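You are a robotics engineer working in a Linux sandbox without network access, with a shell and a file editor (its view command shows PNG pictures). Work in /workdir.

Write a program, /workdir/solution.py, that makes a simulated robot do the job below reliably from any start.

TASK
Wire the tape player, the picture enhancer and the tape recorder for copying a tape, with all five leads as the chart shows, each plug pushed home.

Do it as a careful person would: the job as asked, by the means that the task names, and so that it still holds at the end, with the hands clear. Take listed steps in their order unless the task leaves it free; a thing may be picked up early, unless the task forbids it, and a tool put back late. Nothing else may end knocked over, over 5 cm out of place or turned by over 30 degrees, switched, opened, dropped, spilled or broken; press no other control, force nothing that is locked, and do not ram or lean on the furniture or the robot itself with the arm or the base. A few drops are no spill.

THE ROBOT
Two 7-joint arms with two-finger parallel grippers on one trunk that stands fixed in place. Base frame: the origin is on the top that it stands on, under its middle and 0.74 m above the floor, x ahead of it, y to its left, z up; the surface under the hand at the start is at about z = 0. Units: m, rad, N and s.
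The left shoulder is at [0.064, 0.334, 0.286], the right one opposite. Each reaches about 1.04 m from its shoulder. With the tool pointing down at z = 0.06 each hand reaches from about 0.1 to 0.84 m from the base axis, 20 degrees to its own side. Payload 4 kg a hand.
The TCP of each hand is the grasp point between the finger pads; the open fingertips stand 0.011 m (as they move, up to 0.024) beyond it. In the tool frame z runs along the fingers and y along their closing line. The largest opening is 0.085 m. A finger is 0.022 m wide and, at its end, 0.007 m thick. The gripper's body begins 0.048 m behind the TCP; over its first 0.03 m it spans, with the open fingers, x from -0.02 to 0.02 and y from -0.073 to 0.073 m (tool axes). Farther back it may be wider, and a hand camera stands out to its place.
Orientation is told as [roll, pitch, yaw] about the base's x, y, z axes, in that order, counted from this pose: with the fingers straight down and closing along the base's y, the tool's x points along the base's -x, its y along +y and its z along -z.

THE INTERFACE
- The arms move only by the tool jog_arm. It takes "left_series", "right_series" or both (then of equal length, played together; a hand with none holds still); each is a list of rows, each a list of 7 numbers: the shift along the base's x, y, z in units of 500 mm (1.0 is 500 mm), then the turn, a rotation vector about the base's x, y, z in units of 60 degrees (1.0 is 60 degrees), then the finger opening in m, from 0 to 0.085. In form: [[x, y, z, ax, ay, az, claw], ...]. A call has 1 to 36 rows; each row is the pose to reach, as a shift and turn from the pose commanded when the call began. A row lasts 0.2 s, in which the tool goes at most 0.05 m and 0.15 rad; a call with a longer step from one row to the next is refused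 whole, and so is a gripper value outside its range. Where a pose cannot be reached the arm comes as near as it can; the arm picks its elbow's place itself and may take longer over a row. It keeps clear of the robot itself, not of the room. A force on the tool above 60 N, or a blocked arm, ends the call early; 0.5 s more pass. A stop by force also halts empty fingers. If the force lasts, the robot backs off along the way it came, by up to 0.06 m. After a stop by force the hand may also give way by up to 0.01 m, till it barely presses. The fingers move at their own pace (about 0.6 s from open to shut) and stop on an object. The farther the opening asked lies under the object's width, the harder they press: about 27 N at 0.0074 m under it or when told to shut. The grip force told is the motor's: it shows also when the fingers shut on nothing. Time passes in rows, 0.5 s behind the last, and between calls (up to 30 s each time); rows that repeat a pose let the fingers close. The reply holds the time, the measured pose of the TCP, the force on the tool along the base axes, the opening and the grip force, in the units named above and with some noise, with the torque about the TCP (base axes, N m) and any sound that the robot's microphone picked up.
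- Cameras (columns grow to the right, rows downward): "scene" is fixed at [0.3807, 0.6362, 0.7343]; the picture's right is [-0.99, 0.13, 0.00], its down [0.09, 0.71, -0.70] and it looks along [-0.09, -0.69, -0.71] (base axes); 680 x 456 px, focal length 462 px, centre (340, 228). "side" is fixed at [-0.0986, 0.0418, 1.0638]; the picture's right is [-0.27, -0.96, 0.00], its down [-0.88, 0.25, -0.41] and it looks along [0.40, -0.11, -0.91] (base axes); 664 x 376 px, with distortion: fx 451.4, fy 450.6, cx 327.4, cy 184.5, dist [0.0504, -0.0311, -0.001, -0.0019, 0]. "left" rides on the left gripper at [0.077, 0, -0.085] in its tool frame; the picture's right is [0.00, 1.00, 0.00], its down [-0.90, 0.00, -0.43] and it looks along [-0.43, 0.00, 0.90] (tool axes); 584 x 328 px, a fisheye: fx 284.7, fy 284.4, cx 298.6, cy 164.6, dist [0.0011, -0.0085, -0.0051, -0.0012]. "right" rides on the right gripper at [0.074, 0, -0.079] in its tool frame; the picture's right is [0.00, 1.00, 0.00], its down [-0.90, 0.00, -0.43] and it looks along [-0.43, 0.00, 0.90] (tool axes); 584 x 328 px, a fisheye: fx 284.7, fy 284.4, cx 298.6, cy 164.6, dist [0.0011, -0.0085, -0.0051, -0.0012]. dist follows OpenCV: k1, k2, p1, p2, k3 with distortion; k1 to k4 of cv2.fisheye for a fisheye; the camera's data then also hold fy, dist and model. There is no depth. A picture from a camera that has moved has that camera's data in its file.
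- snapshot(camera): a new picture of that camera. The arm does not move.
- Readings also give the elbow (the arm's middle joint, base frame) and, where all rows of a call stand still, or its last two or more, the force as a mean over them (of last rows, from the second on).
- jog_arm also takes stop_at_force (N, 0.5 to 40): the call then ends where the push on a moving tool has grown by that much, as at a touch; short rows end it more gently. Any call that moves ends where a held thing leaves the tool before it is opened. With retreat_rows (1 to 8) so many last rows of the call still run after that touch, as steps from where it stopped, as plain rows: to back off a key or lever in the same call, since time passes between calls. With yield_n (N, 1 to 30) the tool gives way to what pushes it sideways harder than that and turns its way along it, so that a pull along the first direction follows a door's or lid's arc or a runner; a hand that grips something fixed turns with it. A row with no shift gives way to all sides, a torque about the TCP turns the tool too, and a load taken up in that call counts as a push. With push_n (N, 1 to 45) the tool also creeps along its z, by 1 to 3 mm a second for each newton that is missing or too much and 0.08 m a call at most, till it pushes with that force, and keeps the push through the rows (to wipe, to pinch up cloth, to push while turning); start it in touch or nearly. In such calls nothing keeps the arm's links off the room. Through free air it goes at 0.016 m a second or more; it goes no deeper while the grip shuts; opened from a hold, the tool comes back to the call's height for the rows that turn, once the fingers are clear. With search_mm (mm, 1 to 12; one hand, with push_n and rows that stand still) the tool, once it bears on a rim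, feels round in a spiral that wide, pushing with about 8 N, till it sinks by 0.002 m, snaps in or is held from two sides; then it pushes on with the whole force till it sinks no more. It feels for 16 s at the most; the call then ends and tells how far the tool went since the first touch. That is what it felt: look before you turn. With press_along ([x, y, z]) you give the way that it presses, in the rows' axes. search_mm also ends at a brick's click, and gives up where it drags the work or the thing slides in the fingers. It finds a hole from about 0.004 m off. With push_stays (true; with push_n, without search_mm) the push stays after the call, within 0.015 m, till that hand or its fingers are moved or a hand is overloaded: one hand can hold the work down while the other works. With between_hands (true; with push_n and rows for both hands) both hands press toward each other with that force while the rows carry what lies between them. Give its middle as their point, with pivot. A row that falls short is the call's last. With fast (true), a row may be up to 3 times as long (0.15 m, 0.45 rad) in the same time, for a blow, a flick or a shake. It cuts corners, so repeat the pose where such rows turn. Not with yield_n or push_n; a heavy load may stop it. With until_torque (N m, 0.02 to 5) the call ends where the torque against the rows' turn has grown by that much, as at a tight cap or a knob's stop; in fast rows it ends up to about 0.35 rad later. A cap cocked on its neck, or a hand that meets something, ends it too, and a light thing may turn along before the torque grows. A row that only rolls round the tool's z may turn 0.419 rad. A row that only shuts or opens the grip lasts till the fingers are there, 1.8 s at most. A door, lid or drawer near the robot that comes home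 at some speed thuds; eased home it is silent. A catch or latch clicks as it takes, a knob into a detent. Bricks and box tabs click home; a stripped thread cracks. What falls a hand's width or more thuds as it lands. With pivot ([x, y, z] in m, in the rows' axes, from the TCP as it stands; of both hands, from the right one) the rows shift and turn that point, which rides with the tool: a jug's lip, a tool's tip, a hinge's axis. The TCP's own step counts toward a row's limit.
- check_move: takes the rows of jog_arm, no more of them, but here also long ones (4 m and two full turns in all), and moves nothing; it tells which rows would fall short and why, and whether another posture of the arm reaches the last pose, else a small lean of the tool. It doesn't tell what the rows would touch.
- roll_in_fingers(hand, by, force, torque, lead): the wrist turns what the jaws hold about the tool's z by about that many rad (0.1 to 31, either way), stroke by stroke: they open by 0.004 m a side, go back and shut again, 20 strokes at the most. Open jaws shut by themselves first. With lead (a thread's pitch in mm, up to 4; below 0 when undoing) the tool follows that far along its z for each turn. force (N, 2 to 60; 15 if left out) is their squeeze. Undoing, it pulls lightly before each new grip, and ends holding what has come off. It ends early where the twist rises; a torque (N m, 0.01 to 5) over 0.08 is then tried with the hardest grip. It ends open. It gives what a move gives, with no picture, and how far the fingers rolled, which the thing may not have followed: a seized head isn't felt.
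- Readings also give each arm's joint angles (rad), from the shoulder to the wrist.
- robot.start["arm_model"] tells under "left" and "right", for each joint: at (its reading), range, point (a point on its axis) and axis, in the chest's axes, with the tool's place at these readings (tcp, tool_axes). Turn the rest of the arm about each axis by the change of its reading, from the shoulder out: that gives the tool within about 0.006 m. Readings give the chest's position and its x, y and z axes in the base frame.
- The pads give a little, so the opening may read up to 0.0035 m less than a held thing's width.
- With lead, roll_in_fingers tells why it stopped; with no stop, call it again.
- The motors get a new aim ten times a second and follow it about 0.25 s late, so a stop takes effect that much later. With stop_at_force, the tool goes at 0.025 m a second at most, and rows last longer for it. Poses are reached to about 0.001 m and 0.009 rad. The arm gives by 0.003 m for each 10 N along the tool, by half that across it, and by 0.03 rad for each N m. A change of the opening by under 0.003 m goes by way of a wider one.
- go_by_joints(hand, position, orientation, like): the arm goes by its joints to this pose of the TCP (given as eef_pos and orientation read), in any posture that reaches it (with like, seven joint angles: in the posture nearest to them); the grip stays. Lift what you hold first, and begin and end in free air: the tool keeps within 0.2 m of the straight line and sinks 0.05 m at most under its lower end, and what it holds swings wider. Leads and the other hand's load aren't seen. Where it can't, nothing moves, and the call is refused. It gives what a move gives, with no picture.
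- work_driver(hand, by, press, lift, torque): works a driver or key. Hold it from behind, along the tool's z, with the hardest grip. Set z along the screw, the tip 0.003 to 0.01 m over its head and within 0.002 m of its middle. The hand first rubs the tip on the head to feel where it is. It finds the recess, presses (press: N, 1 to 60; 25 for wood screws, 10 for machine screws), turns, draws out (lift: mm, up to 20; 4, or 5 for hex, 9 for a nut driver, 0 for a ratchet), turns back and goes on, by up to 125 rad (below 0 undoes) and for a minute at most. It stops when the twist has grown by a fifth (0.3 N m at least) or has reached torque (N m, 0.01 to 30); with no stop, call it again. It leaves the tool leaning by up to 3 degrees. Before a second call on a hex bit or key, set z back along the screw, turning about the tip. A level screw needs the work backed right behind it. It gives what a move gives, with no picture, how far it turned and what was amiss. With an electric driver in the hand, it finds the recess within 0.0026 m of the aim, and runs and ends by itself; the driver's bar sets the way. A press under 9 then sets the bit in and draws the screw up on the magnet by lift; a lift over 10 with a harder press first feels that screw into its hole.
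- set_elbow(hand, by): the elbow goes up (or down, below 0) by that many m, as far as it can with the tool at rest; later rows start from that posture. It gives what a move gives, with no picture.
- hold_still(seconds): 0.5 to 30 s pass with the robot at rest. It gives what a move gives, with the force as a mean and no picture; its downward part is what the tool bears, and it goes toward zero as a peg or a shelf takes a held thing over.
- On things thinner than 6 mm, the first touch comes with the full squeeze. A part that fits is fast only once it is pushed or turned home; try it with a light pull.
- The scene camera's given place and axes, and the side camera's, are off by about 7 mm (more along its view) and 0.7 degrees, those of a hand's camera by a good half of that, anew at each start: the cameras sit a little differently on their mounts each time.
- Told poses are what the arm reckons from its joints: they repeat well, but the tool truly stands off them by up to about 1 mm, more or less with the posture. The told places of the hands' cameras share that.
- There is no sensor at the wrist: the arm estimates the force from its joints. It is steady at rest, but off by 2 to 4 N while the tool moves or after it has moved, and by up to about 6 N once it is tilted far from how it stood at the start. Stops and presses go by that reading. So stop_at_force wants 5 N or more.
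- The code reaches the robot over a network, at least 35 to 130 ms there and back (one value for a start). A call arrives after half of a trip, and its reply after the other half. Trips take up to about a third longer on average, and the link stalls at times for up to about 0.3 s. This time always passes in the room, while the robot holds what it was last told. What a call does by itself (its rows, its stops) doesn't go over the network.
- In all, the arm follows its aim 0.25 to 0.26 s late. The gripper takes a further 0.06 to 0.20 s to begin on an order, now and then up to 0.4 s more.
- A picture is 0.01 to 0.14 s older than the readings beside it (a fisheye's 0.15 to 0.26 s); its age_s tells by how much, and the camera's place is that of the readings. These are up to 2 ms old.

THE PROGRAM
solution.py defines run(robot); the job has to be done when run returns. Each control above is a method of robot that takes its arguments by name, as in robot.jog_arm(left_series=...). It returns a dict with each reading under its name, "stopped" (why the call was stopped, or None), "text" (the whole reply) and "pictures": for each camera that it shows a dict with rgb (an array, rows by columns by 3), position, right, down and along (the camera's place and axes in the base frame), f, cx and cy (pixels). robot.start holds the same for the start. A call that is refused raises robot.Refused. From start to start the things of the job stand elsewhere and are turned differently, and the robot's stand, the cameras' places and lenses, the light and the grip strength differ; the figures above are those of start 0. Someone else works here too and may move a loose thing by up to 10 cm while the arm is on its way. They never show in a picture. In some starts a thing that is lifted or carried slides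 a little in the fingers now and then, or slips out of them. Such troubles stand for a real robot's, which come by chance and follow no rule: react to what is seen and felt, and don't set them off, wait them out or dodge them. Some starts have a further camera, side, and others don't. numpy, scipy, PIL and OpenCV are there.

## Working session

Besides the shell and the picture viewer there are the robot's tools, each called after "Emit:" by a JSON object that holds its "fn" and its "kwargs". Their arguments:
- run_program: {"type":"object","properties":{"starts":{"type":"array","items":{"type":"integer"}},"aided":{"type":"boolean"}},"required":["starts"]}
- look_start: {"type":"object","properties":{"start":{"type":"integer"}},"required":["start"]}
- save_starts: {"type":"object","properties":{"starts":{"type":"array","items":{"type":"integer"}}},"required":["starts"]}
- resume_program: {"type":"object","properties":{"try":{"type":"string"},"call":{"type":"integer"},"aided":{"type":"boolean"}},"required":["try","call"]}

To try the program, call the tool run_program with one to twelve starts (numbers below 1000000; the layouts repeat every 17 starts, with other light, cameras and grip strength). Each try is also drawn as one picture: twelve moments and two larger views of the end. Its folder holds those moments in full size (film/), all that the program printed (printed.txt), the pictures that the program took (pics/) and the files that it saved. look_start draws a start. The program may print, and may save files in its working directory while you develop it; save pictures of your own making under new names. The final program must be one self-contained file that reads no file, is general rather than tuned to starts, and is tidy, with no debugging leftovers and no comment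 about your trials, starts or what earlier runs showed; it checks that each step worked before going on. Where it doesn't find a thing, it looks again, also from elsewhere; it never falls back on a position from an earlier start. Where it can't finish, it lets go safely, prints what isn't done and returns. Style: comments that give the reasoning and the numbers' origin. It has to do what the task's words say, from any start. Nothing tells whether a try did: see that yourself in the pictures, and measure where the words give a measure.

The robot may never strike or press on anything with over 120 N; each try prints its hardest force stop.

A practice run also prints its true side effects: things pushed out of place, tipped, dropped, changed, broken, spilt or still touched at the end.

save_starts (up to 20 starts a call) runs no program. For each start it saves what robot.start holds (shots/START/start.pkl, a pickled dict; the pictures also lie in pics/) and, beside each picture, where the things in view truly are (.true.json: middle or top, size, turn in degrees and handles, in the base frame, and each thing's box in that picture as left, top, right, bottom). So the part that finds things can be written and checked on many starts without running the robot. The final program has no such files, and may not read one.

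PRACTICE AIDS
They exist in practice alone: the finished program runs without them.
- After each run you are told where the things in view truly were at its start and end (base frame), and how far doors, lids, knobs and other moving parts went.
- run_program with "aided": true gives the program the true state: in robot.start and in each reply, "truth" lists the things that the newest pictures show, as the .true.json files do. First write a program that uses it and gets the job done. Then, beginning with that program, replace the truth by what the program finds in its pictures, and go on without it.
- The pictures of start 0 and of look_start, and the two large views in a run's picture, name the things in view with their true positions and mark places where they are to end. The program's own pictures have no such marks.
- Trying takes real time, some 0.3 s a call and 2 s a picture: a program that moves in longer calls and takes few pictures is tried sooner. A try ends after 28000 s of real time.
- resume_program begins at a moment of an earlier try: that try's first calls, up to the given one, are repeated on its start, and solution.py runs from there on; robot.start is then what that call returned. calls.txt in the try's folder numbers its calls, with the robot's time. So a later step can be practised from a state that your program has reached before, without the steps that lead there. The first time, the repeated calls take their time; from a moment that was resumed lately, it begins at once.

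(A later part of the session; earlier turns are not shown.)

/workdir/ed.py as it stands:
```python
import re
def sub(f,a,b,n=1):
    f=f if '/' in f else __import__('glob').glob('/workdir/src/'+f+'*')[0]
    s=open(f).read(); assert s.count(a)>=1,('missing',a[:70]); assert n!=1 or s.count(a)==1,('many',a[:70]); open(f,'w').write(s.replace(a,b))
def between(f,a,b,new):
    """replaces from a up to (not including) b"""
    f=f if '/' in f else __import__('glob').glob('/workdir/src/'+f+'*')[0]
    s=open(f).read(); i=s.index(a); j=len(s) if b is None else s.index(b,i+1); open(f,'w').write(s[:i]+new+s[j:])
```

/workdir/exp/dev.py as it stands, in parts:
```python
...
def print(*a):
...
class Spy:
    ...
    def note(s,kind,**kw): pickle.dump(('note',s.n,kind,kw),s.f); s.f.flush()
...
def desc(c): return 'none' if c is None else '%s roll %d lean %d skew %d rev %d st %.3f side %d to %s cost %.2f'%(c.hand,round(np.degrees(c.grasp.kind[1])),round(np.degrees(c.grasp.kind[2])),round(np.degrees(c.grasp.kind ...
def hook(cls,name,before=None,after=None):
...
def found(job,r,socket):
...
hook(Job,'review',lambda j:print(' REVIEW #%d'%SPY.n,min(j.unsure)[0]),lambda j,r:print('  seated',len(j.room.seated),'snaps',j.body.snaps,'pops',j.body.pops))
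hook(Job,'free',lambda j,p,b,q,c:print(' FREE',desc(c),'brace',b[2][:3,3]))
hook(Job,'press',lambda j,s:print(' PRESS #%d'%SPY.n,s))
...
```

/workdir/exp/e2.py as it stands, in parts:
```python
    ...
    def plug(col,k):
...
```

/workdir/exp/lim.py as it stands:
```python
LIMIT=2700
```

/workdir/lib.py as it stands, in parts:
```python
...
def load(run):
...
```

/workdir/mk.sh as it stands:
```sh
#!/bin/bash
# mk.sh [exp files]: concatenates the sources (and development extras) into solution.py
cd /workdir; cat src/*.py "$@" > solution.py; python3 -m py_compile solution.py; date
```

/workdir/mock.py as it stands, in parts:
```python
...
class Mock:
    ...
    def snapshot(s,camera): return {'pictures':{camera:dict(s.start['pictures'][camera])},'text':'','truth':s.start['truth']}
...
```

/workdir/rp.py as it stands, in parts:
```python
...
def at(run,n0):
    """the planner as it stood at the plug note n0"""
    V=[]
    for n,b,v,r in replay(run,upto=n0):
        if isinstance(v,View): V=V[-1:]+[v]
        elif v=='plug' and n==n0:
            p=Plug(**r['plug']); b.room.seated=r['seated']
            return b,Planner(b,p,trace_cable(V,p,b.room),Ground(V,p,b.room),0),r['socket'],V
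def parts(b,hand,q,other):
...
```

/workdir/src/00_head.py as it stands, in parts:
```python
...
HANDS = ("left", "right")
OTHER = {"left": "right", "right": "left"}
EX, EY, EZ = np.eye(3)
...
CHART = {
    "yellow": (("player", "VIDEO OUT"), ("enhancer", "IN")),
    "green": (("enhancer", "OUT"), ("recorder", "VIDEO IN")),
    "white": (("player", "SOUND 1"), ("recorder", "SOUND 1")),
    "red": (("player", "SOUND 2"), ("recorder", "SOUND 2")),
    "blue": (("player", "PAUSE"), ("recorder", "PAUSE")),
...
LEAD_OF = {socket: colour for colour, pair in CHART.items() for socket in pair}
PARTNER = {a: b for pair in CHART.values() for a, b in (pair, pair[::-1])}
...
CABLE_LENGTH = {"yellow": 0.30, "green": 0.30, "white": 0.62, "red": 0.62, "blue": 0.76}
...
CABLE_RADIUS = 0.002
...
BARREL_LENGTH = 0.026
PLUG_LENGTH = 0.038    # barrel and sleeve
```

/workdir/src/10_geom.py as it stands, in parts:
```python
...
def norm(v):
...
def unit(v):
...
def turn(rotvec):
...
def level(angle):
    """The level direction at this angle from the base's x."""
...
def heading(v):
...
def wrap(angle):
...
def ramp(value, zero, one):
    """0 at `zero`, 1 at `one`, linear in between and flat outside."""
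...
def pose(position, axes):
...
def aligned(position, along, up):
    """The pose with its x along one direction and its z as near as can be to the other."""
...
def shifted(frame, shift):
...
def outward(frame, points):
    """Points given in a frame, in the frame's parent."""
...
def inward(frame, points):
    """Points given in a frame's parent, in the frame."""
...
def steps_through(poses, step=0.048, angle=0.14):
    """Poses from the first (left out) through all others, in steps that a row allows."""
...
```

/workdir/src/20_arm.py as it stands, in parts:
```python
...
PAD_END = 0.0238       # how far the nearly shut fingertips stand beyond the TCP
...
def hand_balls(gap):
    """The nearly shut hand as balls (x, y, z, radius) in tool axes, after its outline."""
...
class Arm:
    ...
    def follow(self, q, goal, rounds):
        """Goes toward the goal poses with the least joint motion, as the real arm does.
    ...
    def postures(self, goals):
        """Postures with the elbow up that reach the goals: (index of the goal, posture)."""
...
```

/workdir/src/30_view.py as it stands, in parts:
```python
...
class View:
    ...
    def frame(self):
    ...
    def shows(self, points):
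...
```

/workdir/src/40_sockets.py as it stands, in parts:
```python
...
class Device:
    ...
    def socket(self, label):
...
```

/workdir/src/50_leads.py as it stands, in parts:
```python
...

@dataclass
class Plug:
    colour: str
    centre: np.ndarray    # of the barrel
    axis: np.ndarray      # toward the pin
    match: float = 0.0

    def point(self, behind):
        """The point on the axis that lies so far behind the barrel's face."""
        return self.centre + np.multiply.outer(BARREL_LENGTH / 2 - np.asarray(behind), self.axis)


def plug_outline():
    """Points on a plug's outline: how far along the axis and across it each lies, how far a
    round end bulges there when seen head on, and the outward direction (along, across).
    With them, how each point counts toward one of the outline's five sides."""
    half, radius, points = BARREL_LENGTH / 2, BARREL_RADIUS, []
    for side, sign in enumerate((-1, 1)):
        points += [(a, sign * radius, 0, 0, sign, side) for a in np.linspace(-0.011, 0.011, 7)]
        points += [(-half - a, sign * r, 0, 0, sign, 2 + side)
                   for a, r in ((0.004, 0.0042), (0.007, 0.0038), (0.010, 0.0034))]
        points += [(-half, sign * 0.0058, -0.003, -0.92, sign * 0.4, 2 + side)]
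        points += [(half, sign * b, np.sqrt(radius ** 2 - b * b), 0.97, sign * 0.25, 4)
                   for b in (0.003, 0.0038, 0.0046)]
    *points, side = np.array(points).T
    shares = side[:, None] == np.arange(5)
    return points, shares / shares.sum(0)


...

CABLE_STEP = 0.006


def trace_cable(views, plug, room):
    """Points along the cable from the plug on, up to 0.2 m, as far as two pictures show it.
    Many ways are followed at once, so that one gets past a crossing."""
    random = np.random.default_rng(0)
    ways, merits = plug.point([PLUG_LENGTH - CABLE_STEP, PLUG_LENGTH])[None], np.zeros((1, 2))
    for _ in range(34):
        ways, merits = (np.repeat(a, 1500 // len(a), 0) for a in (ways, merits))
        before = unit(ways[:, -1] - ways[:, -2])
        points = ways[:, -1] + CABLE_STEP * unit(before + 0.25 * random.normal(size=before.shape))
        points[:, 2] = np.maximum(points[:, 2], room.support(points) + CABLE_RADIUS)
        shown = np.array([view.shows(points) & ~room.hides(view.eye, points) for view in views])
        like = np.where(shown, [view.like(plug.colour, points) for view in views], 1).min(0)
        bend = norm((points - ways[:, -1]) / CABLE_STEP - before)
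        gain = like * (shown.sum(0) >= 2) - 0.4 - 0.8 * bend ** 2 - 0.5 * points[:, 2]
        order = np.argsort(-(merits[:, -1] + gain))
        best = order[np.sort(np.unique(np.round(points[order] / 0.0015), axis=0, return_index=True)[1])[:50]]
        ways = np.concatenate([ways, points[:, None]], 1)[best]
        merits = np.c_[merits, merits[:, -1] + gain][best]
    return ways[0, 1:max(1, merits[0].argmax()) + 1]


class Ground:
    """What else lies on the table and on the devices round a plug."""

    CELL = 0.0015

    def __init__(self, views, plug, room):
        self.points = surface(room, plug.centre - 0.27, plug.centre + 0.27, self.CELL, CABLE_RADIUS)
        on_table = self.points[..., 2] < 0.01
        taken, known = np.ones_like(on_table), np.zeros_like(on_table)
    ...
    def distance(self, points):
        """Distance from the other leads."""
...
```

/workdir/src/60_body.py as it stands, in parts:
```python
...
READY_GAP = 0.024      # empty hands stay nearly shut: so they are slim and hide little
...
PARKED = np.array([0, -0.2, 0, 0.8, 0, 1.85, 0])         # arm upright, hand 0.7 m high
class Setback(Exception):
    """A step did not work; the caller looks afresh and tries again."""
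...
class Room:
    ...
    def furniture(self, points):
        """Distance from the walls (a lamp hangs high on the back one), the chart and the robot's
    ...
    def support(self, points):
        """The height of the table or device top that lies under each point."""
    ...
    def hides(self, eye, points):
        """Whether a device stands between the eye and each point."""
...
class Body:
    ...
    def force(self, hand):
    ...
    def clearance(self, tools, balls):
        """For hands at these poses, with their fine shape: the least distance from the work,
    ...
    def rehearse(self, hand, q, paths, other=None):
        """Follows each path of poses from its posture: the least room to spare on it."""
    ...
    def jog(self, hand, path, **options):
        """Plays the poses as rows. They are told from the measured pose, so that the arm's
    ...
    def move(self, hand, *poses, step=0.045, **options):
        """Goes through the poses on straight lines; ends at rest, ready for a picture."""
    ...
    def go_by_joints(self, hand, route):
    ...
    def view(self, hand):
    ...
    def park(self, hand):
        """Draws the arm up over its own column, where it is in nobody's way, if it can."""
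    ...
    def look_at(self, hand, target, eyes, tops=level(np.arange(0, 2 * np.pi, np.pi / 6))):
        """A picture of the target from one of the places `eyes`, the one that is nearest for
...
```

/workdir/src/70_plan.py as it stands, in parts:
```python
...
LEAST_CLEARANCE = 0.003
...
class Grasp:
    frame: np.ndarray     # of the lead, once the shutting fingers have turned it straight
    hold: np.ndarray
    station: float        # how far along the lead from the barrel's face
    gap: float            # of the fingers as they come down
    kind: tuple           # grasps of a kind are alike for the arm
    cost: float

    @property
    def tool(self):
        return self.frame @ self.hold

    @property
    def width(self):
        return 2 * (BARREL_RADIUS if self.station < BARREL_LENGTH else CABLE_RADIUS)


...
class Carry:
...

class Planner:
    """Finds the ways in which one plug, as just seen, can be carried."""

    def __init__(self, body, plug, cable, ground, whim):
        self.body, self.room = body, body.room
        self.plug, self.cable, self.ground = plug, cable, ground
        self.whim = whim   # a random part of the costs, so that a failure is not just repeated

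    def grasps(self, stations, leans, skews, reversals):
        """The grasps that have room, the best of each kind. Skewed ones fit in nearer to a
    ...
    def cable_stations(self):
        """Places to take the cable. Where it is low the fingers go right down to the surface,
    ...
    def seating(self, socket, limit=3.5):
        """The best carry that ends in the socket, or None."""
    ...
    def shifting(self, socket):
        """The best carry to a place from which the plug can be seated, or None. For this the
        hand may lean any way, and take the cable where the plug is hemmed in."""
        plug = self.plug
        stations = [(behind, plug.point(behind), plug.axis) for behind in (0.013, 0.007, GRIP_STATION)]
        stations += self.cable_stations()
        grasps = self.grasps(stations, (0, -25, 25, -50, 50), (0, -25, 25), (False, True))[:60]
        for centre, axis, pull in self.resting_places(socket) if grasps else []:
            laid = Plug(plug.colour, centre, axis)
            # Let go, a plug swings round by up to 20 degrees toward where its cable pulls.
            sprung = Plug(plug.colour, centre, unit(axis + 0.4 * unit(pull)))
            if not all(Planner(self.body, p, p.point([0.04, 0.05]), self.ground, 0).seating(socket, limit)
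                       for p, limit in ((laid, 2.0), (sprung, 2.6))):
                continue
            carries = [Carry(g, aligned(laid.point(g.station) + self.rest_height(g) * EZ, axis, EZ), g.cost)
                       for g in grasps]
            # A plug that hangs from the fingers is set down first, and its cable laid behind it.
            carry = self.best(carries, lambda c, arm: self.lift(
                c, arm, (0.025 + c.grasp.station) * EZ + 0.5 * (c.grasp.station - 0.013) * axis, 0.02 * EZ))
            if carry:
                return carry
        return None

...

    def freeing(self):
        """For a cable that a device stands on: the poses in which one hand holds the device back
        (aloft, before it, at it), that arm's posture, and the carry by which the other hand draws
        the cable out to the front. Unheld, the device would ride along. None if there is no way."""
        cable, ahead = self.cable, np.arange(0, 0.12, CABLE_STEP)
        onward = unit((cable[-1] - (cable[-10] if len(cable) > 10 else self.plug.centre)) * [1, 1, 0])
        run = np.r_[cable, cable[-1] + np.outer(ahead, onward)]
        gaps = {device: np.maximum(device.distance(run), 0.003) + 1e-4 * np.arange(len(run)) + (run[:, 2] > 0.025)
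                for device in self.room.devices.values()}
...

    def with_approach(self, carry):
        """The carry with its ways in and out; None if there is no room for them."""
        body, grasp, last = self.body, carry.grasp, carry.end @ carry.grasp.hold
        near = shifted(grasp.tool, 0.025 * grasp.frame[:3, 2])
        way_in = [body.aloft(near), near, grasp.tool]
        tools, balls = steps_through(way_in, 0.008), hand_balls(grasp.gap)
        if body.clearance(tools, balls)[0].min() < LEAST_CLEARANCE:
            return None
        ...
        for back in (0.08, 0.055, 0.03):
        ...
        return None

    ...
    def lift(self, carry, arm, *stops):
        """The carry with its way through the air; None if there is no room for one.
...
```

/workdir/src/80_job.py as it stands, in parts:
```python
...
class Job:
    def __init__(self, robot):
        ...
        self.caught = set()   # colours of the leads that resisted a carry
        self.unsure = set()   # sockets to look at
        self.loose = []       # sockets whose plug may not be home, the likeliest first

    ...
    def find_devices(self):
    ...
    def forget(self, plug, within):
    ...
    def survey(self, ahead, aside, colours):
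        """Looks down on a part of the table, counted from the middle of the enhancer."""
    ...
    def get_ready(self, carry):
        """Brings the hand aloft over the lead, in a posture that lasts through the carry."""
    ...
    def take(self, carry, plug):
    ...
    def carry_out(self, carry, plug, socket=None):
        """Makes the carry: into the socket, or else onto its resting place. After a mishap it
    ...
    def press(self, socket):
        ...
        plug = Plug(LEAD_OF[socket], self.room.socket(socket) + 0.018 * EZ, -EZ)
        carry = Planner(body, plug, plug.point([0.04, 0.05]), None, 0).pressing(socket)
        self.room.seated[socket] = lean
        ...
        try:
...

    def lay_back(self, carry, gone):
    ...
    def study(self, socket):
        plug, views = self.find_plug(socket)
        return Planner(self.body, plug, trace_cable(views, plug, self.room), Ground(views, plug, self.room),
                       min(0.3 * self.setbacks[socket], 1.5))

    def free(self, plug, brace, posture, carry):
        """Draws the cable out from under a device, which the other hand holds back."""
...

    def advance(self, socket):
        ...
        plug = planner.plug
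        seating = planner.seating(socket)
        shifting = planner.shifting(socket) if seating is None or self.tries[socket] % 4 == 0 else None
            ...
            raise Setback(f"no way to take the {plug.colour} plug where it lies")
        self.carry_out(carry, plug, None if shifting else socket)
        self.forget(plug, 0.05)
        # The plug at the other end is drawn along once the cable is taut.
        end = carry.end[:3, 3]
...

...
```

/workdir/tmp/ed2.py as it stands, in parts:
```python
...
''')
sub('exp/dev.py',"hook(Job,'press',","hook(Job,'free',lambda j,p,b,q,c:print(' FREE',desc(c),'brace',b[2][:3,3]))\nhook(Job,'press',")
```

View /workdir/tmp/a.png

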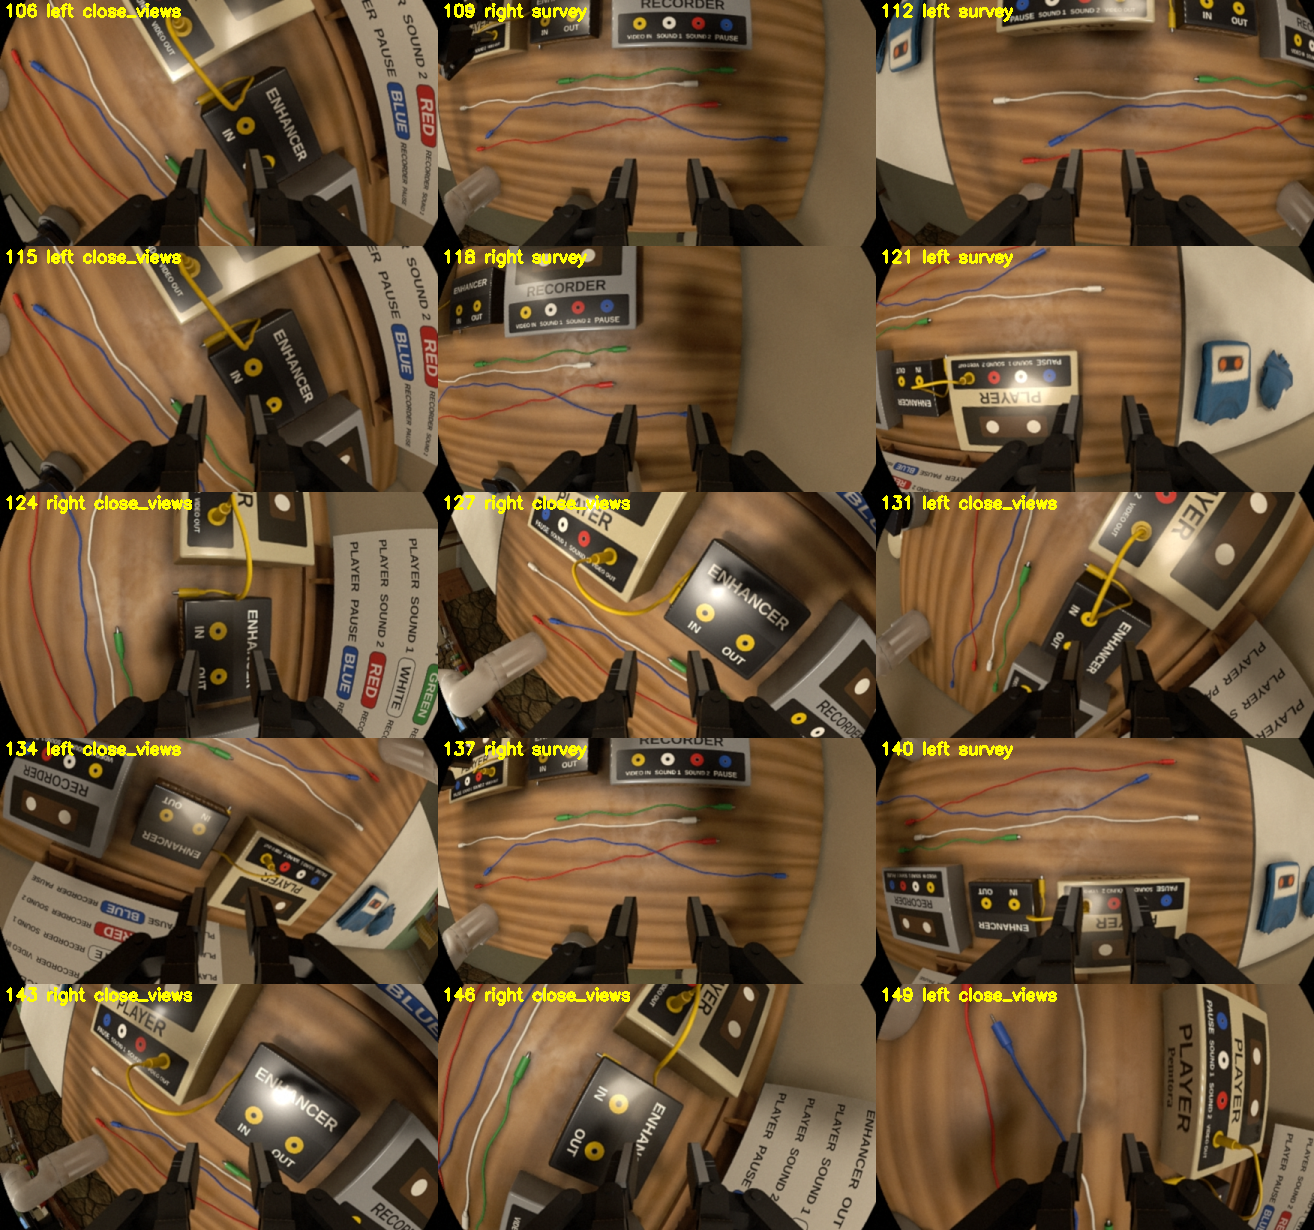

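```bash
cd /workdir && python3 - <<'E'
from ed import *
# tracing from any start, with single-view support on a surface
between('50','def trace_cable(','class Ground:','''def trace_cable(views, colour, start, room):
    """Points along a cable from the two points `start` on, up to 0.2 m, as far as it shows: in
    the air to two pictures. Many ways are followed at once, so that one gets past a crossing."""
    random = np.random.default_rng(0)
    ways, merits = start[None], np.zeros((1, 2))
    for _ in range(34):
        ways, merits = (np.repeat(a, 1500 // len(a), 0) for a in (ways, merits))
        before = unit(ways[:, -1] - ways[:, -2])
        points = ways[:, -1] + CABLE_STEP * unit(before + 0.25 * random.normal(size=before.shape))
        floor = room.support(points) + CABLE_RADIUS
        points[:, 2] = np.maximum(points[:, 2], floor)
        shown = np.array([view.shows(points) & ~room.hides(view.eye, points) for view in views])
        like = np.where(shown, [view.like(colour, points) for view in views], 1).min(0)
        trust = np.where(shown.sum(0) >= 2, 1, 0.85 * shown.any(0) * (points[:, 2] == floor))
        bend = norm((points - ways[:, -1]) / CABLE_STEP - before)
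        gain = like * trust - 0.4 - 0.8 * bend ** 2 - 0.5 * points[:, 2]
        order = np.argsort(-(merits[:, -1] + gain))
        _, distinct = np.unique(np.round(points[order] / 0.0015), axis=0, return_index=True)
        best = order[np.sort(distinct)[:50]]
        ways = np.concatenate([ways, points[:, None]], 1)[best]
        merits = np.c_[merits, merits[:, -1] + gain][best]
    return ways[0, 1:max(1, merits[0].argmax()) + 1]


''')
sub('50','''CABLE_STEP = 0.006


''','')
sub('50','''

@dataclass
class Plug:''','''CABLE_STEP = 0.006     # between the points of a traced cable


@dataclass
class Plug:''')
sub('50','''

def plug_outline():''','''
    @property
    def tail(self):
        return self.point([PLUG_LENGTH - CABLE_STEP, PLUG_LENGTH])


def plug_outline():''')
sub('80','trace_cable(views, plug, self.room)','trace_cable(views, plug.colour, plug.tail, self.room)')
sub('./rp.py','trace_cable(V,p,b.room)','trace_cable(V,p.colour,p.tail,b.room)')
sub('70','p.point([0.04, 0.05])','p.tail')
sub('80','plug.point([0.04, 0.05])','plug.tail')

between('70','    def freeing(self):','    def with_approach(','''    def swinging(self, socket):
        """The best carry that swings the cable of a seated plug, and with it the free one, out
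        onto the open table; or None. It is let go in the air, once the free plug has touched down."""
        room, foot = self.room, self.room.socket(socket)
        grasps = self.grasps(self.cable_stations()[:10], (0, -25, 25, -50, 50), (0,), (False, True))
        ways, carries = level(np.arange(0, 2 * np.pi, np.pi / 12)), []
        for grasp in grasps[:40]:
            length = PLUG_LENGTH + len(self.cable) * CABLE_STEP - grasp.station
            rest = max(CABLE_LENGTH[self.plug.colour] - length, 0) + PLUG_LENGTH
            height = np.clip(0.5 * rest, 0.03, 0.1)
            # The bend over the seated plug takes up about 0.06 m.
            reach = np.sqrt(max((length - 0.06) ** 2 - (foot[2] + PLUG_LENGTH - height) ** 2, 0.005))
            places = foot * [1, 1, 0] + reach * ways
            landings = places + 0.05 * ways
            free = np.minimum.reduce([room.furniture(landings) - 0.06]
                                     + [norm(landings - column) - 0.12 for column in room.columns]
                                     + [device.distance(landings) for device in room.devices.values()])
            for way, place, cost in zip(ways, places, 4 * ramp(free, 0.12, 0.03)):
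                spin = wrap(heading(way) - heading(grasp.frame[:3, 3] - foot))
                axes, along = turn(spin * EZ) @ grasp.frame[:3, :3], unit(way - 0.7 * EZ)
                tip = Rotation.align_vectors([along], [axes[:, 0]])[0]
                if cost < 3:
                    carries.append(Carry(grasp, pose(place + height * EZ, tip.as_matrix() @ axes),
                                         grasp.cost + cost + 0.4 * abs(spin) + 0.4 * tip.magnitude()))
        return self.best(carries, lambda carry, arm: self.lift(carry, arm, 0.06 * EZ, 0.02 * EZ))

    def pinned(self):
        """The device under which the cable runs on from where it was last seen, and the place
        where it goes under; or None."""
        cable = np.r_[self.plug.point([0, 0.02]), self.cable]
        onward = unit((cable[-1] - cable[-10:][0]) * [1, 1, 0])
        for point in np.r_[self.cable, cable[-1] + np.outer(np.arange(0, 0.08, CABLE_STEP), onward)]:
            for device in self.room.devices.values():
                if point[2] < 0.015 and device.distance(point) < 0.004:
                    return device, point * [1, 1, 0]
        return None

    def freeing(self, device, entry):
        """For a cable that a device stands on: the brace with which one hand holds the device back,
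        and the carry by which the other peels the cable out to the front; or None. Unheld, the
        device would ride along on the cable."""
        side = np.sign(inward(device.frame, self.plug.centre)[1] - inward(device.frame, entry)[1])
        front, aside = -device.frame[:3, 0], side * device.frame[:3, 1]
        edge = entry + (device.size[0] / 2 + inward(device.frame, entry)[0]) * front
        stations = [(behind, self.plug.point(behind), self.plug.axis) for behind in (0.013, 0.007)]
        carries = []
        for grasp in self.grasps(stations + self.cable_stations(), (0, -25, 25), (0,), (False, True))[:24]:
            start = grasp.frame[:3, 3] + 0.005 * EZ   # just over the other cables
            for angle, draw in itertools.product(np.radians((5, 20, 40)), (0.16, 0.12, 0.08)):
                way = np.cos(angle) * front + np.sin(angle) * aside
                goal = edge + (norm((start - edge)[:2]) + draw) * way + start[2] * EZ
                spin = wrap(heading(way) - heading(grasp.frame[:3, 0])) * EZ
                frames = [pose(start + share * (goal - start), turn(turned * spin) @ grasp.frame[:3, :3])
                          for share, turned in ((0, 0), (0.2, 0.3), (0.4, 0.7), (0.7, 1), (1, 1))]
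                tools = [frame @ grasp.hold for frame in frames]
                if self.body.clearance(steps_through(tools, 0.01), hand_balls(grasp.width))[0].min() > LEAST_CLEARANCE:
                    carries.append(Carry(grasp, frames[-1], grasp.cost + angle - 10 * draw, way=tools))
        for brace in self.braces(device, edge, aside):
            carry = self.best(carries, lambda carry, arm: carry, {OTHER[brace.hand]: brace.posture})
            if carry:
                return brace, carry
        return None

    def braces(self, device, edge, aside):
        """Ways to set shut fingertips against the device's front, the nearest to the place `edge`
        first. The hand leans away from the side that is pulled to."""
        body, front, half, balls = self.body, -device.frame[:3, 0], device.size / 2, hand_balls(0.0)
        hands = sorted(HANDS, key=lambda hand: body.arms[hand].points[0] @ aside)
        for hand, inboard, (lean, swing) in itertools.product(
                hands, (0.04, 0.07, 0.10), np.radians([(45, 60), (55, 75), (35, 75), (45, 35)])):
            across = np.clip(inward(device.frame, edge - inboard * aside)[1], 0.03 - half[1], half[1] - 0.03)
            back = np.cos(lean) * EZ + np.sin(lean) * (np.cos(swing) * front - np.sin(swing) * aside)
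            spot = outward(device.frame, [-half[0], across, device.size[2] - 0.025])
            tool = aligned(spot + PAD_END * back, unit(EZ - back[2] * back), -back)
            gap = (device.distance(outward(tool, balls[:, :3])) - balls[:, 3]).min()
            near, tool = (shifted(tool, (off - gap) * front) for off in (0.015, -0.003))
            way_in = [body.aloft(near), near, tool]
            q = body.arms[hand].postures(way_in[:1])[1]
            spare = body.rehearse(hand, q, [steps_through(way_in)] * len(q), PARKED)
            if spare.max(initial=0) > 0.005:
                aloft = q[spare.argmax()]
                yield Brace(hand, way_in, aloft, body.arms[hand].follow(aloft[None], tool, 8)[0][0])

''')
sub('70','''class Planner:
''','''@dataclass
class Brace:
    hand: str
    way_in: list          # the tool's poses: aloft, before the device, and at it
    aloft: np.ndarray     # the arm's postures at the first of them
    posture: np.ndarray   # ... and at the last


class Planner:
''')
E
cat > t4.py <<'E'
from rp import *
for a in sys.argv[1:]:
    run,n=a.split(':'); N=[m for name,m,kw,r in load(run) if name=='note' and kw=='plug' and m>int(n)][0]
    b,pl,s,V=at(run,N); t=time.time(); pin=pl.pinned(); print(a,pl.plug.centre,len(pl.cable),pl.cable[-1],pin and (pin[0].name,inward(pin[0].frame,pin[1])))
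    if pin:
        r=pl.freeing(*pin); print('   ',r and (r[0].hand,inward(pin[0].frame,r[0].way_in[2][:3,3]),r[1].hand,r[1].grasp.kind,r[1].grasp.station,r[1].end[:3,3],round(r[1].cost,2)),'%.0fs'%(time.time()-t))
E
export OMP_NUM_THREADS=1 OPENBLAS_NUM_THREADS=1; (python3 t4.py 12.0:15 12.0:33 12.0:96 12.3:15 & python3 t4.py 12.13:14 12.13:33 12.16:14 12.16:32 ; wait)
```

```text
12.0:15 [ 0.3739 -0.5104  0.0065] 3 [ 0.3642 -0.4771  0.002 ] ('recorder', array([-0.0563, -0.1285,  0.    ]))
    ('left', array([-0.1082, -0.0697,  0.0637]), 'right', (0, np.float64(0.0), np.float64(0.0), np.float64(0.0), False), 0.007, array([ 0.187 , -0.6012,  0.0115]), np.float64(0.35)) 0s
12.0:33 [ 0.3647 -0.5144  0.0076] 3 [ 0.3606 -0.479   0.0055] ('recorder', array([-0.0599, -0.1242,  0.    ]))
    ('left', array([-0.1082, -0.0653,  0.0637]), 'right', (0, np.float64(0.0), np.float64(0.0), np.float64(0.0), True), 0.007, array([ 0.1877, -0.5963,  0.0121]), np.float64(0.42)) 0s
12.0:96 [ 0.2705 -0.1874  0.0065] 18 [ 0.3027 -0.3034  0.002 ] None
12.3:15 [ 0.4495 -0.5452  0.0065] 35 [ 0.3866 -0.3341  0.002 ] ('recorder', array([-0.0989, -0.1048,  0.    ]))
    ('left', array([-0.1097, -0.0502,  0.0668]), 'right', (0, np.float64(0.0), np.float64(0.0), np.float64(0.0), False), 0.007, array([ 0.2097, -0.5828,  0.0115]), np.float64(-0.48)) 0s
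12.13:14 [ 0.423  -0.4294  0.01  ] 24 [ 0.3914 -0.2802  0.002 ] ('recorder', array([-0.0918, -0.1258,  0.    ]))
    ('left', array([-0.1097, -0.0713,  0.0668]), 'right', (0, np.float64(0.0), np.float64(0.0), np.float64(0.0), False), 0.007, array([ 0.2443, -0.5219,  0.0155]), np.float64(-0.13)) 0s
12.13:33 [ 0.4212 -0.4369  0.0065] 27 [ 0.3949 -0.2682  0.002 ] ('recorder', array([-0.098 , -0.1257,  0.    ]))
    ('left', array([-0.1097, -0.0711,  0.0668]), 'right', (0, np.float64(0.0), np.float64(0.0), np.float64(0.0), False), 0.007, array([ 0.2799, -0.504 ,  0.0115]), np.float64(0.41)) 0s
12.16:14 [ 0.3924 -0.2126  0.0093] 35 [0.4162 0.0041 0.002 ] ('enhancer', array([-0.0634, -0.003 ,  0.    ]))
    None 0s
12.16:32 [0.4466 0.4511 0.0065] 14 [0.4446 0.3528 0.002 ] ('player', array([-0.0659,  0.1245,  0.    ]))
    ('right', array([-0.1097,  0.0699,  0.0668]), 'left', (0, np.float64(0.0), np.float64(-0.4363323129985824), np.float64(0.0), True), 0.007, array([0.2008, 0.5177, 0.0115]), np.float64(-0.19)) 0s
```

```bash
cd /workdir && python3 - <<'E'
from ed import *
between('80','    def free(self, plug','        seating = planner.seating(socket)','''    def unpin(self, socket):
        """Frees the socket's lead if a device stands on it; tells whether one did."""
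        pins = []
        for end in (socket, PARTNER[socket]):
            if end not in self.room.seated and not any(depth > 0 for depth, *_ in pins):
                planner = self.study(end)
                pin = planner.pinned()
                if pin:
                    pins.append((inward(pin[0].frame, planner.plug.centre)[0] + pin[0].size[0] / 2, planner, pin))
        # Pulled by the end that lies further back, the cable peels out; by the other, it jams.
        for _, planner, pin in sorted(pins, key=lambda found: -found[0]):
            plan = planner.freeing(*pin)
            if plan:
                self.free(planner.plug, *plan)
                return True
        return False

    def free(self, plug, brace, carry):
        """Draws the cable out from under a device, which the other hand holds back."""
        body, helper = self.body, brace.hand
        body.park(carry.hand)
        body.reach(helper, brace.aloft)
        body.go_by_joints(helper, [brace.aloft])
        body.opening[helper], body.bracing = 0.0, helper
        try:
            body.move(helper, brace.way_in[1], step=0.02)
            body.move(helper, brace.way_in[2], step=0.004, stop_at_force=7)
            self.get_ready(carry)
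            try:
                self.take(carry, plug)
                self.forget(plug, 0.05)
                self.peel(brace, carry)
            finally:
                self.lay_back(carry, [])
        finally:
            body.opening[helper], body.bracing = READY_GAP, None
            near = shifted(body.tool(helper), (brace.way_in[1] - brace.way_in[2])[:3, 3])
            body.jog(helper, steps_through([body.tool(helper), near, body.aloft(near)], 0.02))

    def peel(self, brace, carry):
        pass

    def follow_cable(self, socket):
        """A planner for the cable that leaves the plug in this socket, as far as it can be seen."""
        body, room, colour = self.body, self.room, LEAD_OF[socket]
        cable = Plug(colour, room.socket(socket) + BARREL_LENGTH / 2 * EZ, -EZ).tail
        while len(cable) * CABLE_STEP < CABLE_LENGTH[colour]:
            target, views = cable[-1] + 0.04 * unit(cable[-1] - cable[-2]), []
            for slant in ((-0.5, 0), (0, 0.4), (0, -0.4)):
                eyes = [target + distance * unit([slant[0] + nearer, slant[1], 1])
                        for distance in (0.24, 0.3, 0.36) for nearer in (0, -0.2)]
                first, second = HANDS if target[1] > 0 else HANDS[::-1]
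                views.append(body.look_at(first, target, eyes) or body.look_at(second, target, eyes))
            views = [view for view in views if view]
            if len(views) < 2:
                raise Setback(f"the {colour} cable is out of sight")
            more = trace_cable(views, colour, cable[-2:], room)
            cable = np.r_[cable, more[1:]]
            if len(more) < 25:
                break
        cable = cable[:int(CABLE_LENGTH[colour] / CABLE_STEP)][::-1]
        axis = unit(cable[0] - cable[1])
        end = Plug(colour, cable[0] + (PLUG_LENGTH - BARREL_LENGTH / 2) * axis, axis)
        return Planner(body, end, cable, Ground(views, end, room), 0.5)

    def advance(self, socket):
        """Seats a plug in the socket, or moves it to where that can be done next time."""
        colour, partner = LEAD_OF[socket], PARTNER[socket]
        if colour in self.caught:
            self.caught.remove(colour)
            if self.unpin(socket):
                return
        if socket in self.hemmed and partner in self.room.seated:
            self.hemmed.remove(socket)
            planner = self.follow_cable(partner)
            carry = planner.swinging(partner)
            if carry:
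                self.carry_out(carry, planner.plug)
                self.sighted[colour] = []
                return
        self.hemmed.add(socket)
        planner = self.study(socket)
        plug = planner.plug
''')
sub('80','''        self.carry_out(carry, plug, None if shifting else socket)
        self.forget(plug, 0.05)
''','''        if self.setbacks[socket] % 4:
            self.hemmed.remove(socket)
        self.carry_out(carry, plug, None if shifting else socket)
        self.hemmed.discard(socket)
''')
sub('80','''        self.unsure = set()   # sockets to look at
''','''        self.hemmed = set()   # sockets whose plug could not be got at
        self.unsure = set()   # sockets to look at
''')
sub('exp/dev.py',"hook(Job,'free',lambda j,p,b,q,c:print(' FREE',desc(c),'brace',b[2][:3,3]))","hook(Job,'free',lambda j,p,b,c:print(' FREE',desc(c),'brace',b.way_in[2][:3,3]))\nhook(Job,'follow_cable',lambda j,s:print(' FOLLOW #%d'%SPY.n,s),lambda j,r,s:(print('  cable',len(r.cable),r.cable[0]),SPY.note('cable',cable=r.cable,socket=s,seated=dict(j.room.seated))))")
E
cat > exp/e7.py <<'E'

def peel(self,brace,carry):
    b=self.body; h=carry.hand; g=brace.hand; f0=b.force(h); g0=b.force(g); up=0
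    P=steps_through([b.tool(h)]+carry.way,0.003,0.05); prev=b.tool(h); calm=0; was=0
    for i,p in enumerate(P):
        t=b.tool(h); b.jog(h,[pose(t[:3,3]+(p-prev)[:3,3],p[:3,:3]@prev[:3,:3].T@t[:3,:3])]); prev=p
        F=norm(b.force(h)-f0); o=''
        while F>RAISE and up<8:
            up+=1; b.jog(g,[shifted(b.tool(g),0.001*EZ)]); F=norm(b.force(h)-f0); print('P  up',up,'F %.0f'%F,(b.force(g)-g0).round())
        if i%6==0 or i==len(P)-1:
            T=SPY.snapshot(camera='scene')['truth']; o=[(t['name'][5:8],t['centre'],t['yaw'],t.get('tilt')) for t in T if t['name'].endswith('player' if h=='left' else 'recorder')]
        print('P',i,b.tool(h)[:2,3].round(3),'F %.0f'%F,(b.force(g)-g0).round(),b.gap(h),*o)
        was=max(was,F); calm=calm+1 if F<6 and was>12 else 0
        if F>52 or b.gap(h)<0.001 or calm>12: break
    SPY.done=True
Job.peel=peel
def work(self):
    global RAISE
    SPY.job=self; self.find_devices(); room=self.room
    d=room.devices
    ref={0:(.41,-.34),13:(.49,-.273),3:(.50,-.29)}
    n=[k for k in range(17) if np.allclose(pickle.load(open(f'/workdir/shots/{k}/start.pkl','rb'))['pictures']['scene']['position'],SPY.start['pictures']['scene']['position'])]
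    RAISE=45 if n else 14
    T=SPY.start['truth']; col,end=None,None
    for aside in (-0.36, -0.15, 0.36, 0.15): self.survey(-0.17, aside, CHART)
    best=-1
    for c in ('white','green'):
        for p in self.sighted[c]:
            for nm in ('player','recorder'):
                l=inward(d[nm].frame,p.centre)
                if p.match>0.45 and p.centre[2]<0.02 and 0.13<l[1]*(1 if nm=='player' else -1)<0.3 and l[0]>best: best,col,end=l[0],c,nm
    print('P lead',col,end,RAISE)
    self.unpin([s for s in CHART[col] if s[0]==end][0])
    self.survey(-0.17,0.3 if end=='player' else -0.3,[])
Job.work=work
E
echo "LIMIT=1200" > exp/lim.py; ./mk.sh exp/dev.py exp/lim.py exp/e7.py
```

```text
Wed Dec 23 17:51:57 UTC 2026
```

Emit:
{"fn": "run_program", "kwargs": {"starts": [0,13,16,17,30,33], "aided": true}}

```text
start 0: the program ran to its end; ended at 120 s after 79 calls; force stops 0; side effects: none; picture: runs/014_start0/film.png
truly, at the start (base frame, m): yellow lead middle [0.275, 0.15, 0.002]; yellow plug middle [0.28, 0.322, 0.007], turned 2.0 degrees; yellow plug middle [0.271, -0.022, 0.007], turned 3.0 degrees; green lead middle [0.323, -0.346, 0.002]; green plug middle [0.272, -0.182, 0.007], turned -168.0 degrees; green plug middle [0.374, -0.51, 0.007], turned 22.0 degrees; white lead middle [0.183, -0.064, 0.002]; white plug middle [0.169, 0.261, 0.006], turned -179.0 degrees; white plug middle [0.196, -0.389, 0.006], turned -7.0 degrees; red lead middle [0.197, -0.066, 0.003]; red plug middle [0.224, 0.264, 0.007], turned 58.0 degrees; red plug middle [0.165, -0.395, 0.007], turned -7.0 degrees; blue lead middle [0.15, -0.168, 0.003]; blue plug middle [0.09, 0.23, 0.006], turned 8.0 degrees; blue plug middle [0.204, -0.567, 0.006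], turned -173.0 degrees; wiring chart middle [0.578, -0.094, 0.186], turned -88.0 degrees
truly, at the end (base frame, m): yellow lead middle [0.275, 0.15, 0.002]; yellow plug middle [0.28, 0.322, 0.007], turned 2.0 degrees; yellow plug middle [0.271, -0.022, 0.007], turned 3.0 degrees; green lead middle [0.319, -0.35, 0.002]; green plug middle [0.273, -0.186, 0.007], turned 19.0 degrees; green plug middle [0.311, -0.505, 0.007], turned -47.0 degrees; white lead middle [0.183, -0.064, 0.002]; white plug middle [0.169, 0.261, 0.006], turned -179.0 degrees; white plug middle [0.196, -0.389, 0.006], turned -7.0 degrees; red lead middle [0.197, -0.066, 0.003]; red plug middle [0.224, 0.264, 0.007], turned 58.0 degrees; red plug middle [0.165, -0.395, 0.007], turned -7.0 degrees; blue lead middle [0.15, -0.168, 0.003]; blue plug middle [0.09, 0.23, 0.006], turned 8.0 degrees; blue plug middle [0.204, -0.567, 0.006], turned -173.0 degrees
seated 0 tries [0, 0, 0, 0, 0, 0, 0, 0, 0, 0] wall 245

start 13: the program ran to its end; ended at 105 s after 83 calls; force stops 0; side effects: none; picture: runs/014_start13/film.png
truly, at the start (base frame, m): yellow lead middle [0.32, 0.084, 0.007]; yellow plug middle [0.342, 0.254, 0.006], turned -7.0 degrees; yellow plug middle [0.284, -0.084, 0.007], turned 170.0 degrees; green lead middle [0.334, -0.156, 0.004]; green plug middle [0.288, 0.009, 0.006], turned 19.0 degrees; green plug middle [0.364, -0.325, 0.006], turned -171.0 degrees; white lead middle [0.364, -0.101, 0.003]; white plug middle [0.293, 0.223, 0.006], turned 7.0 degrees; white plug middle [0.423, -0.426, 0.007], turned 50.0 degrees; red lead middle [0.335, 0.074, 0.002]; red plug middle [0.383, 0.4, 0.007], turned -5.0 degrees; red plug middle [0.28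, -0.25, 0.007], turned 173.0 degrees; blue lead middle [0.269, 0.023, 0.002]; blue plug middle [0.264, 0.427, 0.007], turned 8.0 degrees; blue plug middle [0.275, -0.381, 0.006], turned 2.0 degrees; tape recorder middle [0.5, -0.255, 0.038], turned -90.0 degrees
truly, at the end (base frame, m): yellow lead middle [0.32, 0.084, 0.007]; yellow plug middle [0.343, 0.254, 0.007], turned -7.0 degrees; yellow plug middle [0.284, -0.084, 0.007], turned 169.0 degrees; green lead middle [0.334, -0.156, 0.004]; green plug middle [0.287, 0.009, 0.007], turned 19.0 degrees; green plug middle [0.363, -0.325, 0.007], turned -171.0 degrees; white lead middle [0.359, -0.143, 0.004]; white plug middle [0.305, 0.183, 0.007], turned 7.0 degrees; white plug middle [0.345, -0.466, 0.007], turned 149.0 degrees; red lead middle [0.335, 0.074, 0.002]; red plug middle [0.383, 0.4, 0.007], turned 1.0 degrees; red plug middle [0.28, -0.25, 0.007], turned 166.0 degrees; blue lead middle [0.269, 0.023, 0.002]; blue plug middle [0.264, 0.427, 0.007], turned 8.0 degrees; blue plug middle [0.275, -0.381, 0.006], turned 2.0 degrees
seated 0 tries [0, 0, 0, 0, 0, 0, 0, 0, 0, 0] wall 267

start 16: the program ran to its end; ended at 88 s after 66 calls; force stops 0; side effects: none; picture: runs/014_start16/film.png
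truly, at the start (base frame, m): yellow lead middle [0.362, 0.202, 0.002]; yellow plug middle [0.372, 0.374, 0.007], turned 0.0 degrees; yellow plug middle [0.353, 0.031, 0.007], turned 2.0 degrees; green lead middle [0.36, -0.263, 0.002]; green plug middle [0.376, -0.092, 0.007], turned 0.0 degrees; green plug middle [0.344, -0.434, 0.007], turned -2.0 degrees; white lead middle [0.421, 0.119, 0.002]; white plug middle [0.448, 0.45, 0.007], turned 174.0 degrees; white plug middle [0.394, -0.211, 0.006], turned -3.0 degrees; red lead middle [0.249, 0.045, 0.002]; red plug middle [0.296, 0.372, 0.006], turned -11.0 degrees; red plug middle [0.192, -0.278, 0.007], turned 173.0 degrees; blue lead middle [0.238, -0.08, 0.003]; blue plug middle [0.219, 0.312, 0.007], turned 160.0 degrees; blue plug middle [0.299, -0.472, 0.006], turned 6.0 degrees; tape recorder middle [0.517, -0.256, 0.038], turned -89.0 degrees
truly, at the end (base frame, m): yellow lead middle [0.362, 0.202, 0.002]; yellow plug middle [0.372, 0.374, 0.007], turned 0.0 degrees; yellow plug middle [0.353, 0.031, 0.007], turned 2.0 degrees; green lead middle [0.36, -0.263, 0.002]; green plug middle [0.376, -0.092, 0.007], turned 0.0 degrees; green plug middle [0.344, -0.434, 0.007], turned -2.0 degrees; white lead middle [0.419, 0.119, 0.002]; white plug middle [0.406, 0.445, 0.007], turned 23.0 degrees; white plug middle [0.393, -0.211, 0.007], turned -2.0 degrees; red lead middle [0.249, 0.045, 0.002]; red plug middle [0.296, 0.372, 0.006], turned -11.0 degrees; red plug middle [0.192, -0.278, 0.007], turned 173.0 degrees; blue lead middle [0.238, -0.08, 0.003]; blue plug middle [0.219, 0.312, 0.007], turned 160.0 degrees; blue plug middle [0.299, -0.472, 0.006], turned 6.0 degrees
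seated 0 tries [0, 0, 0, 0, 0, 0, 0, 0, 0, 0] wall 192

start 17: the program ran to its end; ended at 54 s after 35 calls; force stops 0; side effects: none; picture: runs/014_start17/film.png
truly, at the start (base frame, m): yellow lead middle [0.275, 0.15, 0.002]; yellow plug middle [0.28, 0.322, 0.007], turned 2.0 degrees; yellow plug middle [0.271, -0.022, 0.007], turned 3.0 degrees; green lead middle [0.323, -0.346, 0.002]; green plug middle [0.272, -0.182, 0.007], turned -168.0 degrees; green plug middle [0.374, -0.51, 0.007], turned 22.0 degrees; white lead middle [0.183, -0.064, 0.002]; white plug middle [0.169, 0.261, 0.006], turned -179.0 degrees; white plug middle [0.196, -0.389, 0.006], turned -7.0 degrees; red lead middle [0.197, -0.066, 0.003]; red plug middle [0.224, 0.264, 0.007], turned 58.0 degrees; red plug middle [0.165, -0.395, 0.007], turned -7.0 degrees; blue lead middle [0.15, -0.168, 0.003]; blue plug middle [0.09, 0.23, 0.006], turned 8.0 degrees; blue plug middle [0.204, -0.567, 0.006], turned -173.0 degrees; wiring chart middle [0.578, -0.094, 0.186], turned -88.0 degrees
truly, at the end (base frame, m): yellow lead middle [0.275, 0.15, 0.002]; yellow plug middle [0.28, 0.322, 0.007], turned 2.0 degrees; yellow plug middle [0.271, -0.022, 0.007], turned 3.0 degrees; green lead middle [0.323, -0.346, 0.002]; green plug middle [0.272, -0.182, 0.007], turned -168.0 degrees; green plug middle [0.374, -0.51, 0.007], turned 22.0 degrees; white lead middle [0.183, -0.064, 0.002]; white plug middle [0.169, 0.261, 0.006], turned -179.0 degrees; white plug middle [0.196, -0.389, 0.006], turned -7.0 degrees; red lead middle [0.197, -0.066, 0.003]; red plug middle [0.224, 0.264, 0.007], turned 58.0 degrees; red plug middle [0.165, -0.395, 0.007], turned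 -7.0 degrees; blue lead middle [0.15, -0.168, 0.003]; blue plug middle [0.09, 0.23, 0.006], turned 8.0 degrees; blue plug middle [0.204, -0.567, 0.006], turned -173.0 degrees
seated 0 tries [0, 0, 0, 0, 0, 0, 0, 0, 0, 0] wall 92

start 30: the program ran to its end; ended at 115 s after 91 calls; force stops 0; side effects: none; picture: runs/014_start30/film.png
truly, at the start (base frame, m): yellow lead middle [0.32, 0.084, 0.007]; yellow plug middle [0.342, 0.254, 0.006], turned -7.0 degrees; yellow plug middle [0.284, -0.084, 0.007], turned 170.0 degrees; green lead middle [0.334, -0.156, 0.004]; green plug middle [0.288, 0.009, 0.006], turned 19.0 degrees; green plug middle [0.364, -0.325, 0.006], turned -171.0 degrees; white lead middle [0.364, -0.101, 0.003]; white plug middle [0.293, 0.223, 0.006], turned 7.0 degrees; white plug middle [0.423, -0.426, 0.007], turned 50.0 degrees; red lead middle [0.335, 0.074, 0.002]; red plug middle [0.383, 0.4, 0.007], turned -5.0 degrees; red plug middle [0.28, -0.25, 0.007], turned 173.0 degrees; blue lead middle [0.269, 0.023, 0.002]; blue plug middle [0.264, 0.427, 0.007], turned 8.0 degrees; blue plug middle [0.275, -0.381, 0.006], turned 2.0 degrees; tape recorder middle [0.5, -0.255, 0.038], turned -90.0 degrees
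truly, at the end (base frame, m): yellow lead middle [0.32, 0.084, 0.007]; yellow plug middle [0.343, 0.254, 0.007], turned -7.0 degrees; yellow plug middle [0.284, -0.084, 0.007], turned 169.0 degrees; green lead middle [0.334, -0.156, 0.004]; green plug middle [0.287, 0.009, 0.007], turned 19.0 degrees; green plug middle [0.363, -0.325, 0.007], turned -171.0 degrees; white lead middle [0.359, -0.137, 0.004]; white plug middle [0.302, 0.189, 0.007], turned 14.0 degrees; white plug middle [0.353, -0.462, 0.007], turned 154.0 degrees; red lead middle [0.335, 0.074, 0.002]; red plug middle [0.383, 0.4, 0.007], turned 1.0 degrees; red plug middle [0.28, -0.25, 0.007], turned 172.0 degrees; blue lead middle [0.269, 0.023, 0.002]; blue plug middle [0.264, 0.427, 0.007], turned 8.0 degrees; blue plug middle [0.275, -0.381, 0.006], turned 2.0 degrees
seated 0 tries [0, 0, 0, 0, 0, 0, 0, 0, 0, 0] wall 253

start 33: the program ran to its end; ended at 91 s after 79 calls; force stops 0; side effects: none; picture: runs/014_start33/film.png
truly, at the start (base frame, m): yellow lead middle [0.362, 0.202, 0.002]; yellow plug middle [0.372, 0.374, 0.007], turned 0.0 degrees; yellow plug middle [0.353, 0.031, 0.007], turned 2.0 degrees; green lead middle [0.36, -0.263, 0.002]; green plug middle [0.376, -0.092, 0.007], turned 0.0 degrees; green plug middle [0.344, -0.434, 0.007], turned -2.0 degrees; white lead middle [0.421, 0.119, 0.002]; white plug middle [0.448, 0.449, 0.007], turned 174.0 degrees; white plug middle [0.394, -0.211, 0.006], turned -3.0 degrees; red lead middle [0.249, 0.045, 0.002]; red plug middle [0.296, 0.372, 0.006], turned -11.0 degrees; red plug middle [0.192, -0.278, 0.007], turned 173.0 degrees; blue lead middle [0.238, -0.08, 0.003]; blue plug middle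 [0.219, 0.312, 0.007], turned 160.0 degrees; blue plug middle [0.299, -0.472, 0.006], turned 6.0 degrees; tape player middle [0.512, 0.223, 0.038], turned -89.0 degrees
truly, at the end (base frame, m): yellow lead middle [0.362, 0.202, 0.002]; yellow plug middle [0.372, 0.374, 0.007], turned 0.0 degrees; yellow plug middle [0.353, 0.031, 0.007], turned 2.0 degrees; green lead middle [0.36, -0.263, 0.002]; green plug middle [0.376, -0.092, 0.007], turned 0.0 degrees; green plug middle [0.344, -0.434, 0.007], turned -2.0 degrees; white lead middle [0.419, 0.124, 0.002]; white plug middle [0.398, 0.448, 0.007], turned -162.0 degrees; white plug middle [0.393, -0.208, 0.007], turned -6.0 degrees; red lead middle [0.249, 0.045, 0.002]; red plug middle [0.296, 0.372, 0.006], turned -11.0 degrees; red plug middle [0.192, -0.278, 0.007], turned 173.0 degrees; blue lead middle [0.238, -0.08, 0.003]; blue plug middle [0.219, 0.312, 0.007], turned 160.0 degrees; blue plug middle [0.299, -0.472, 0.006], turned 6.0 degrees
seated 0 tries [0, 0, 0, 0, 0, 0, 0, 0, 0, 0] wall 237
```

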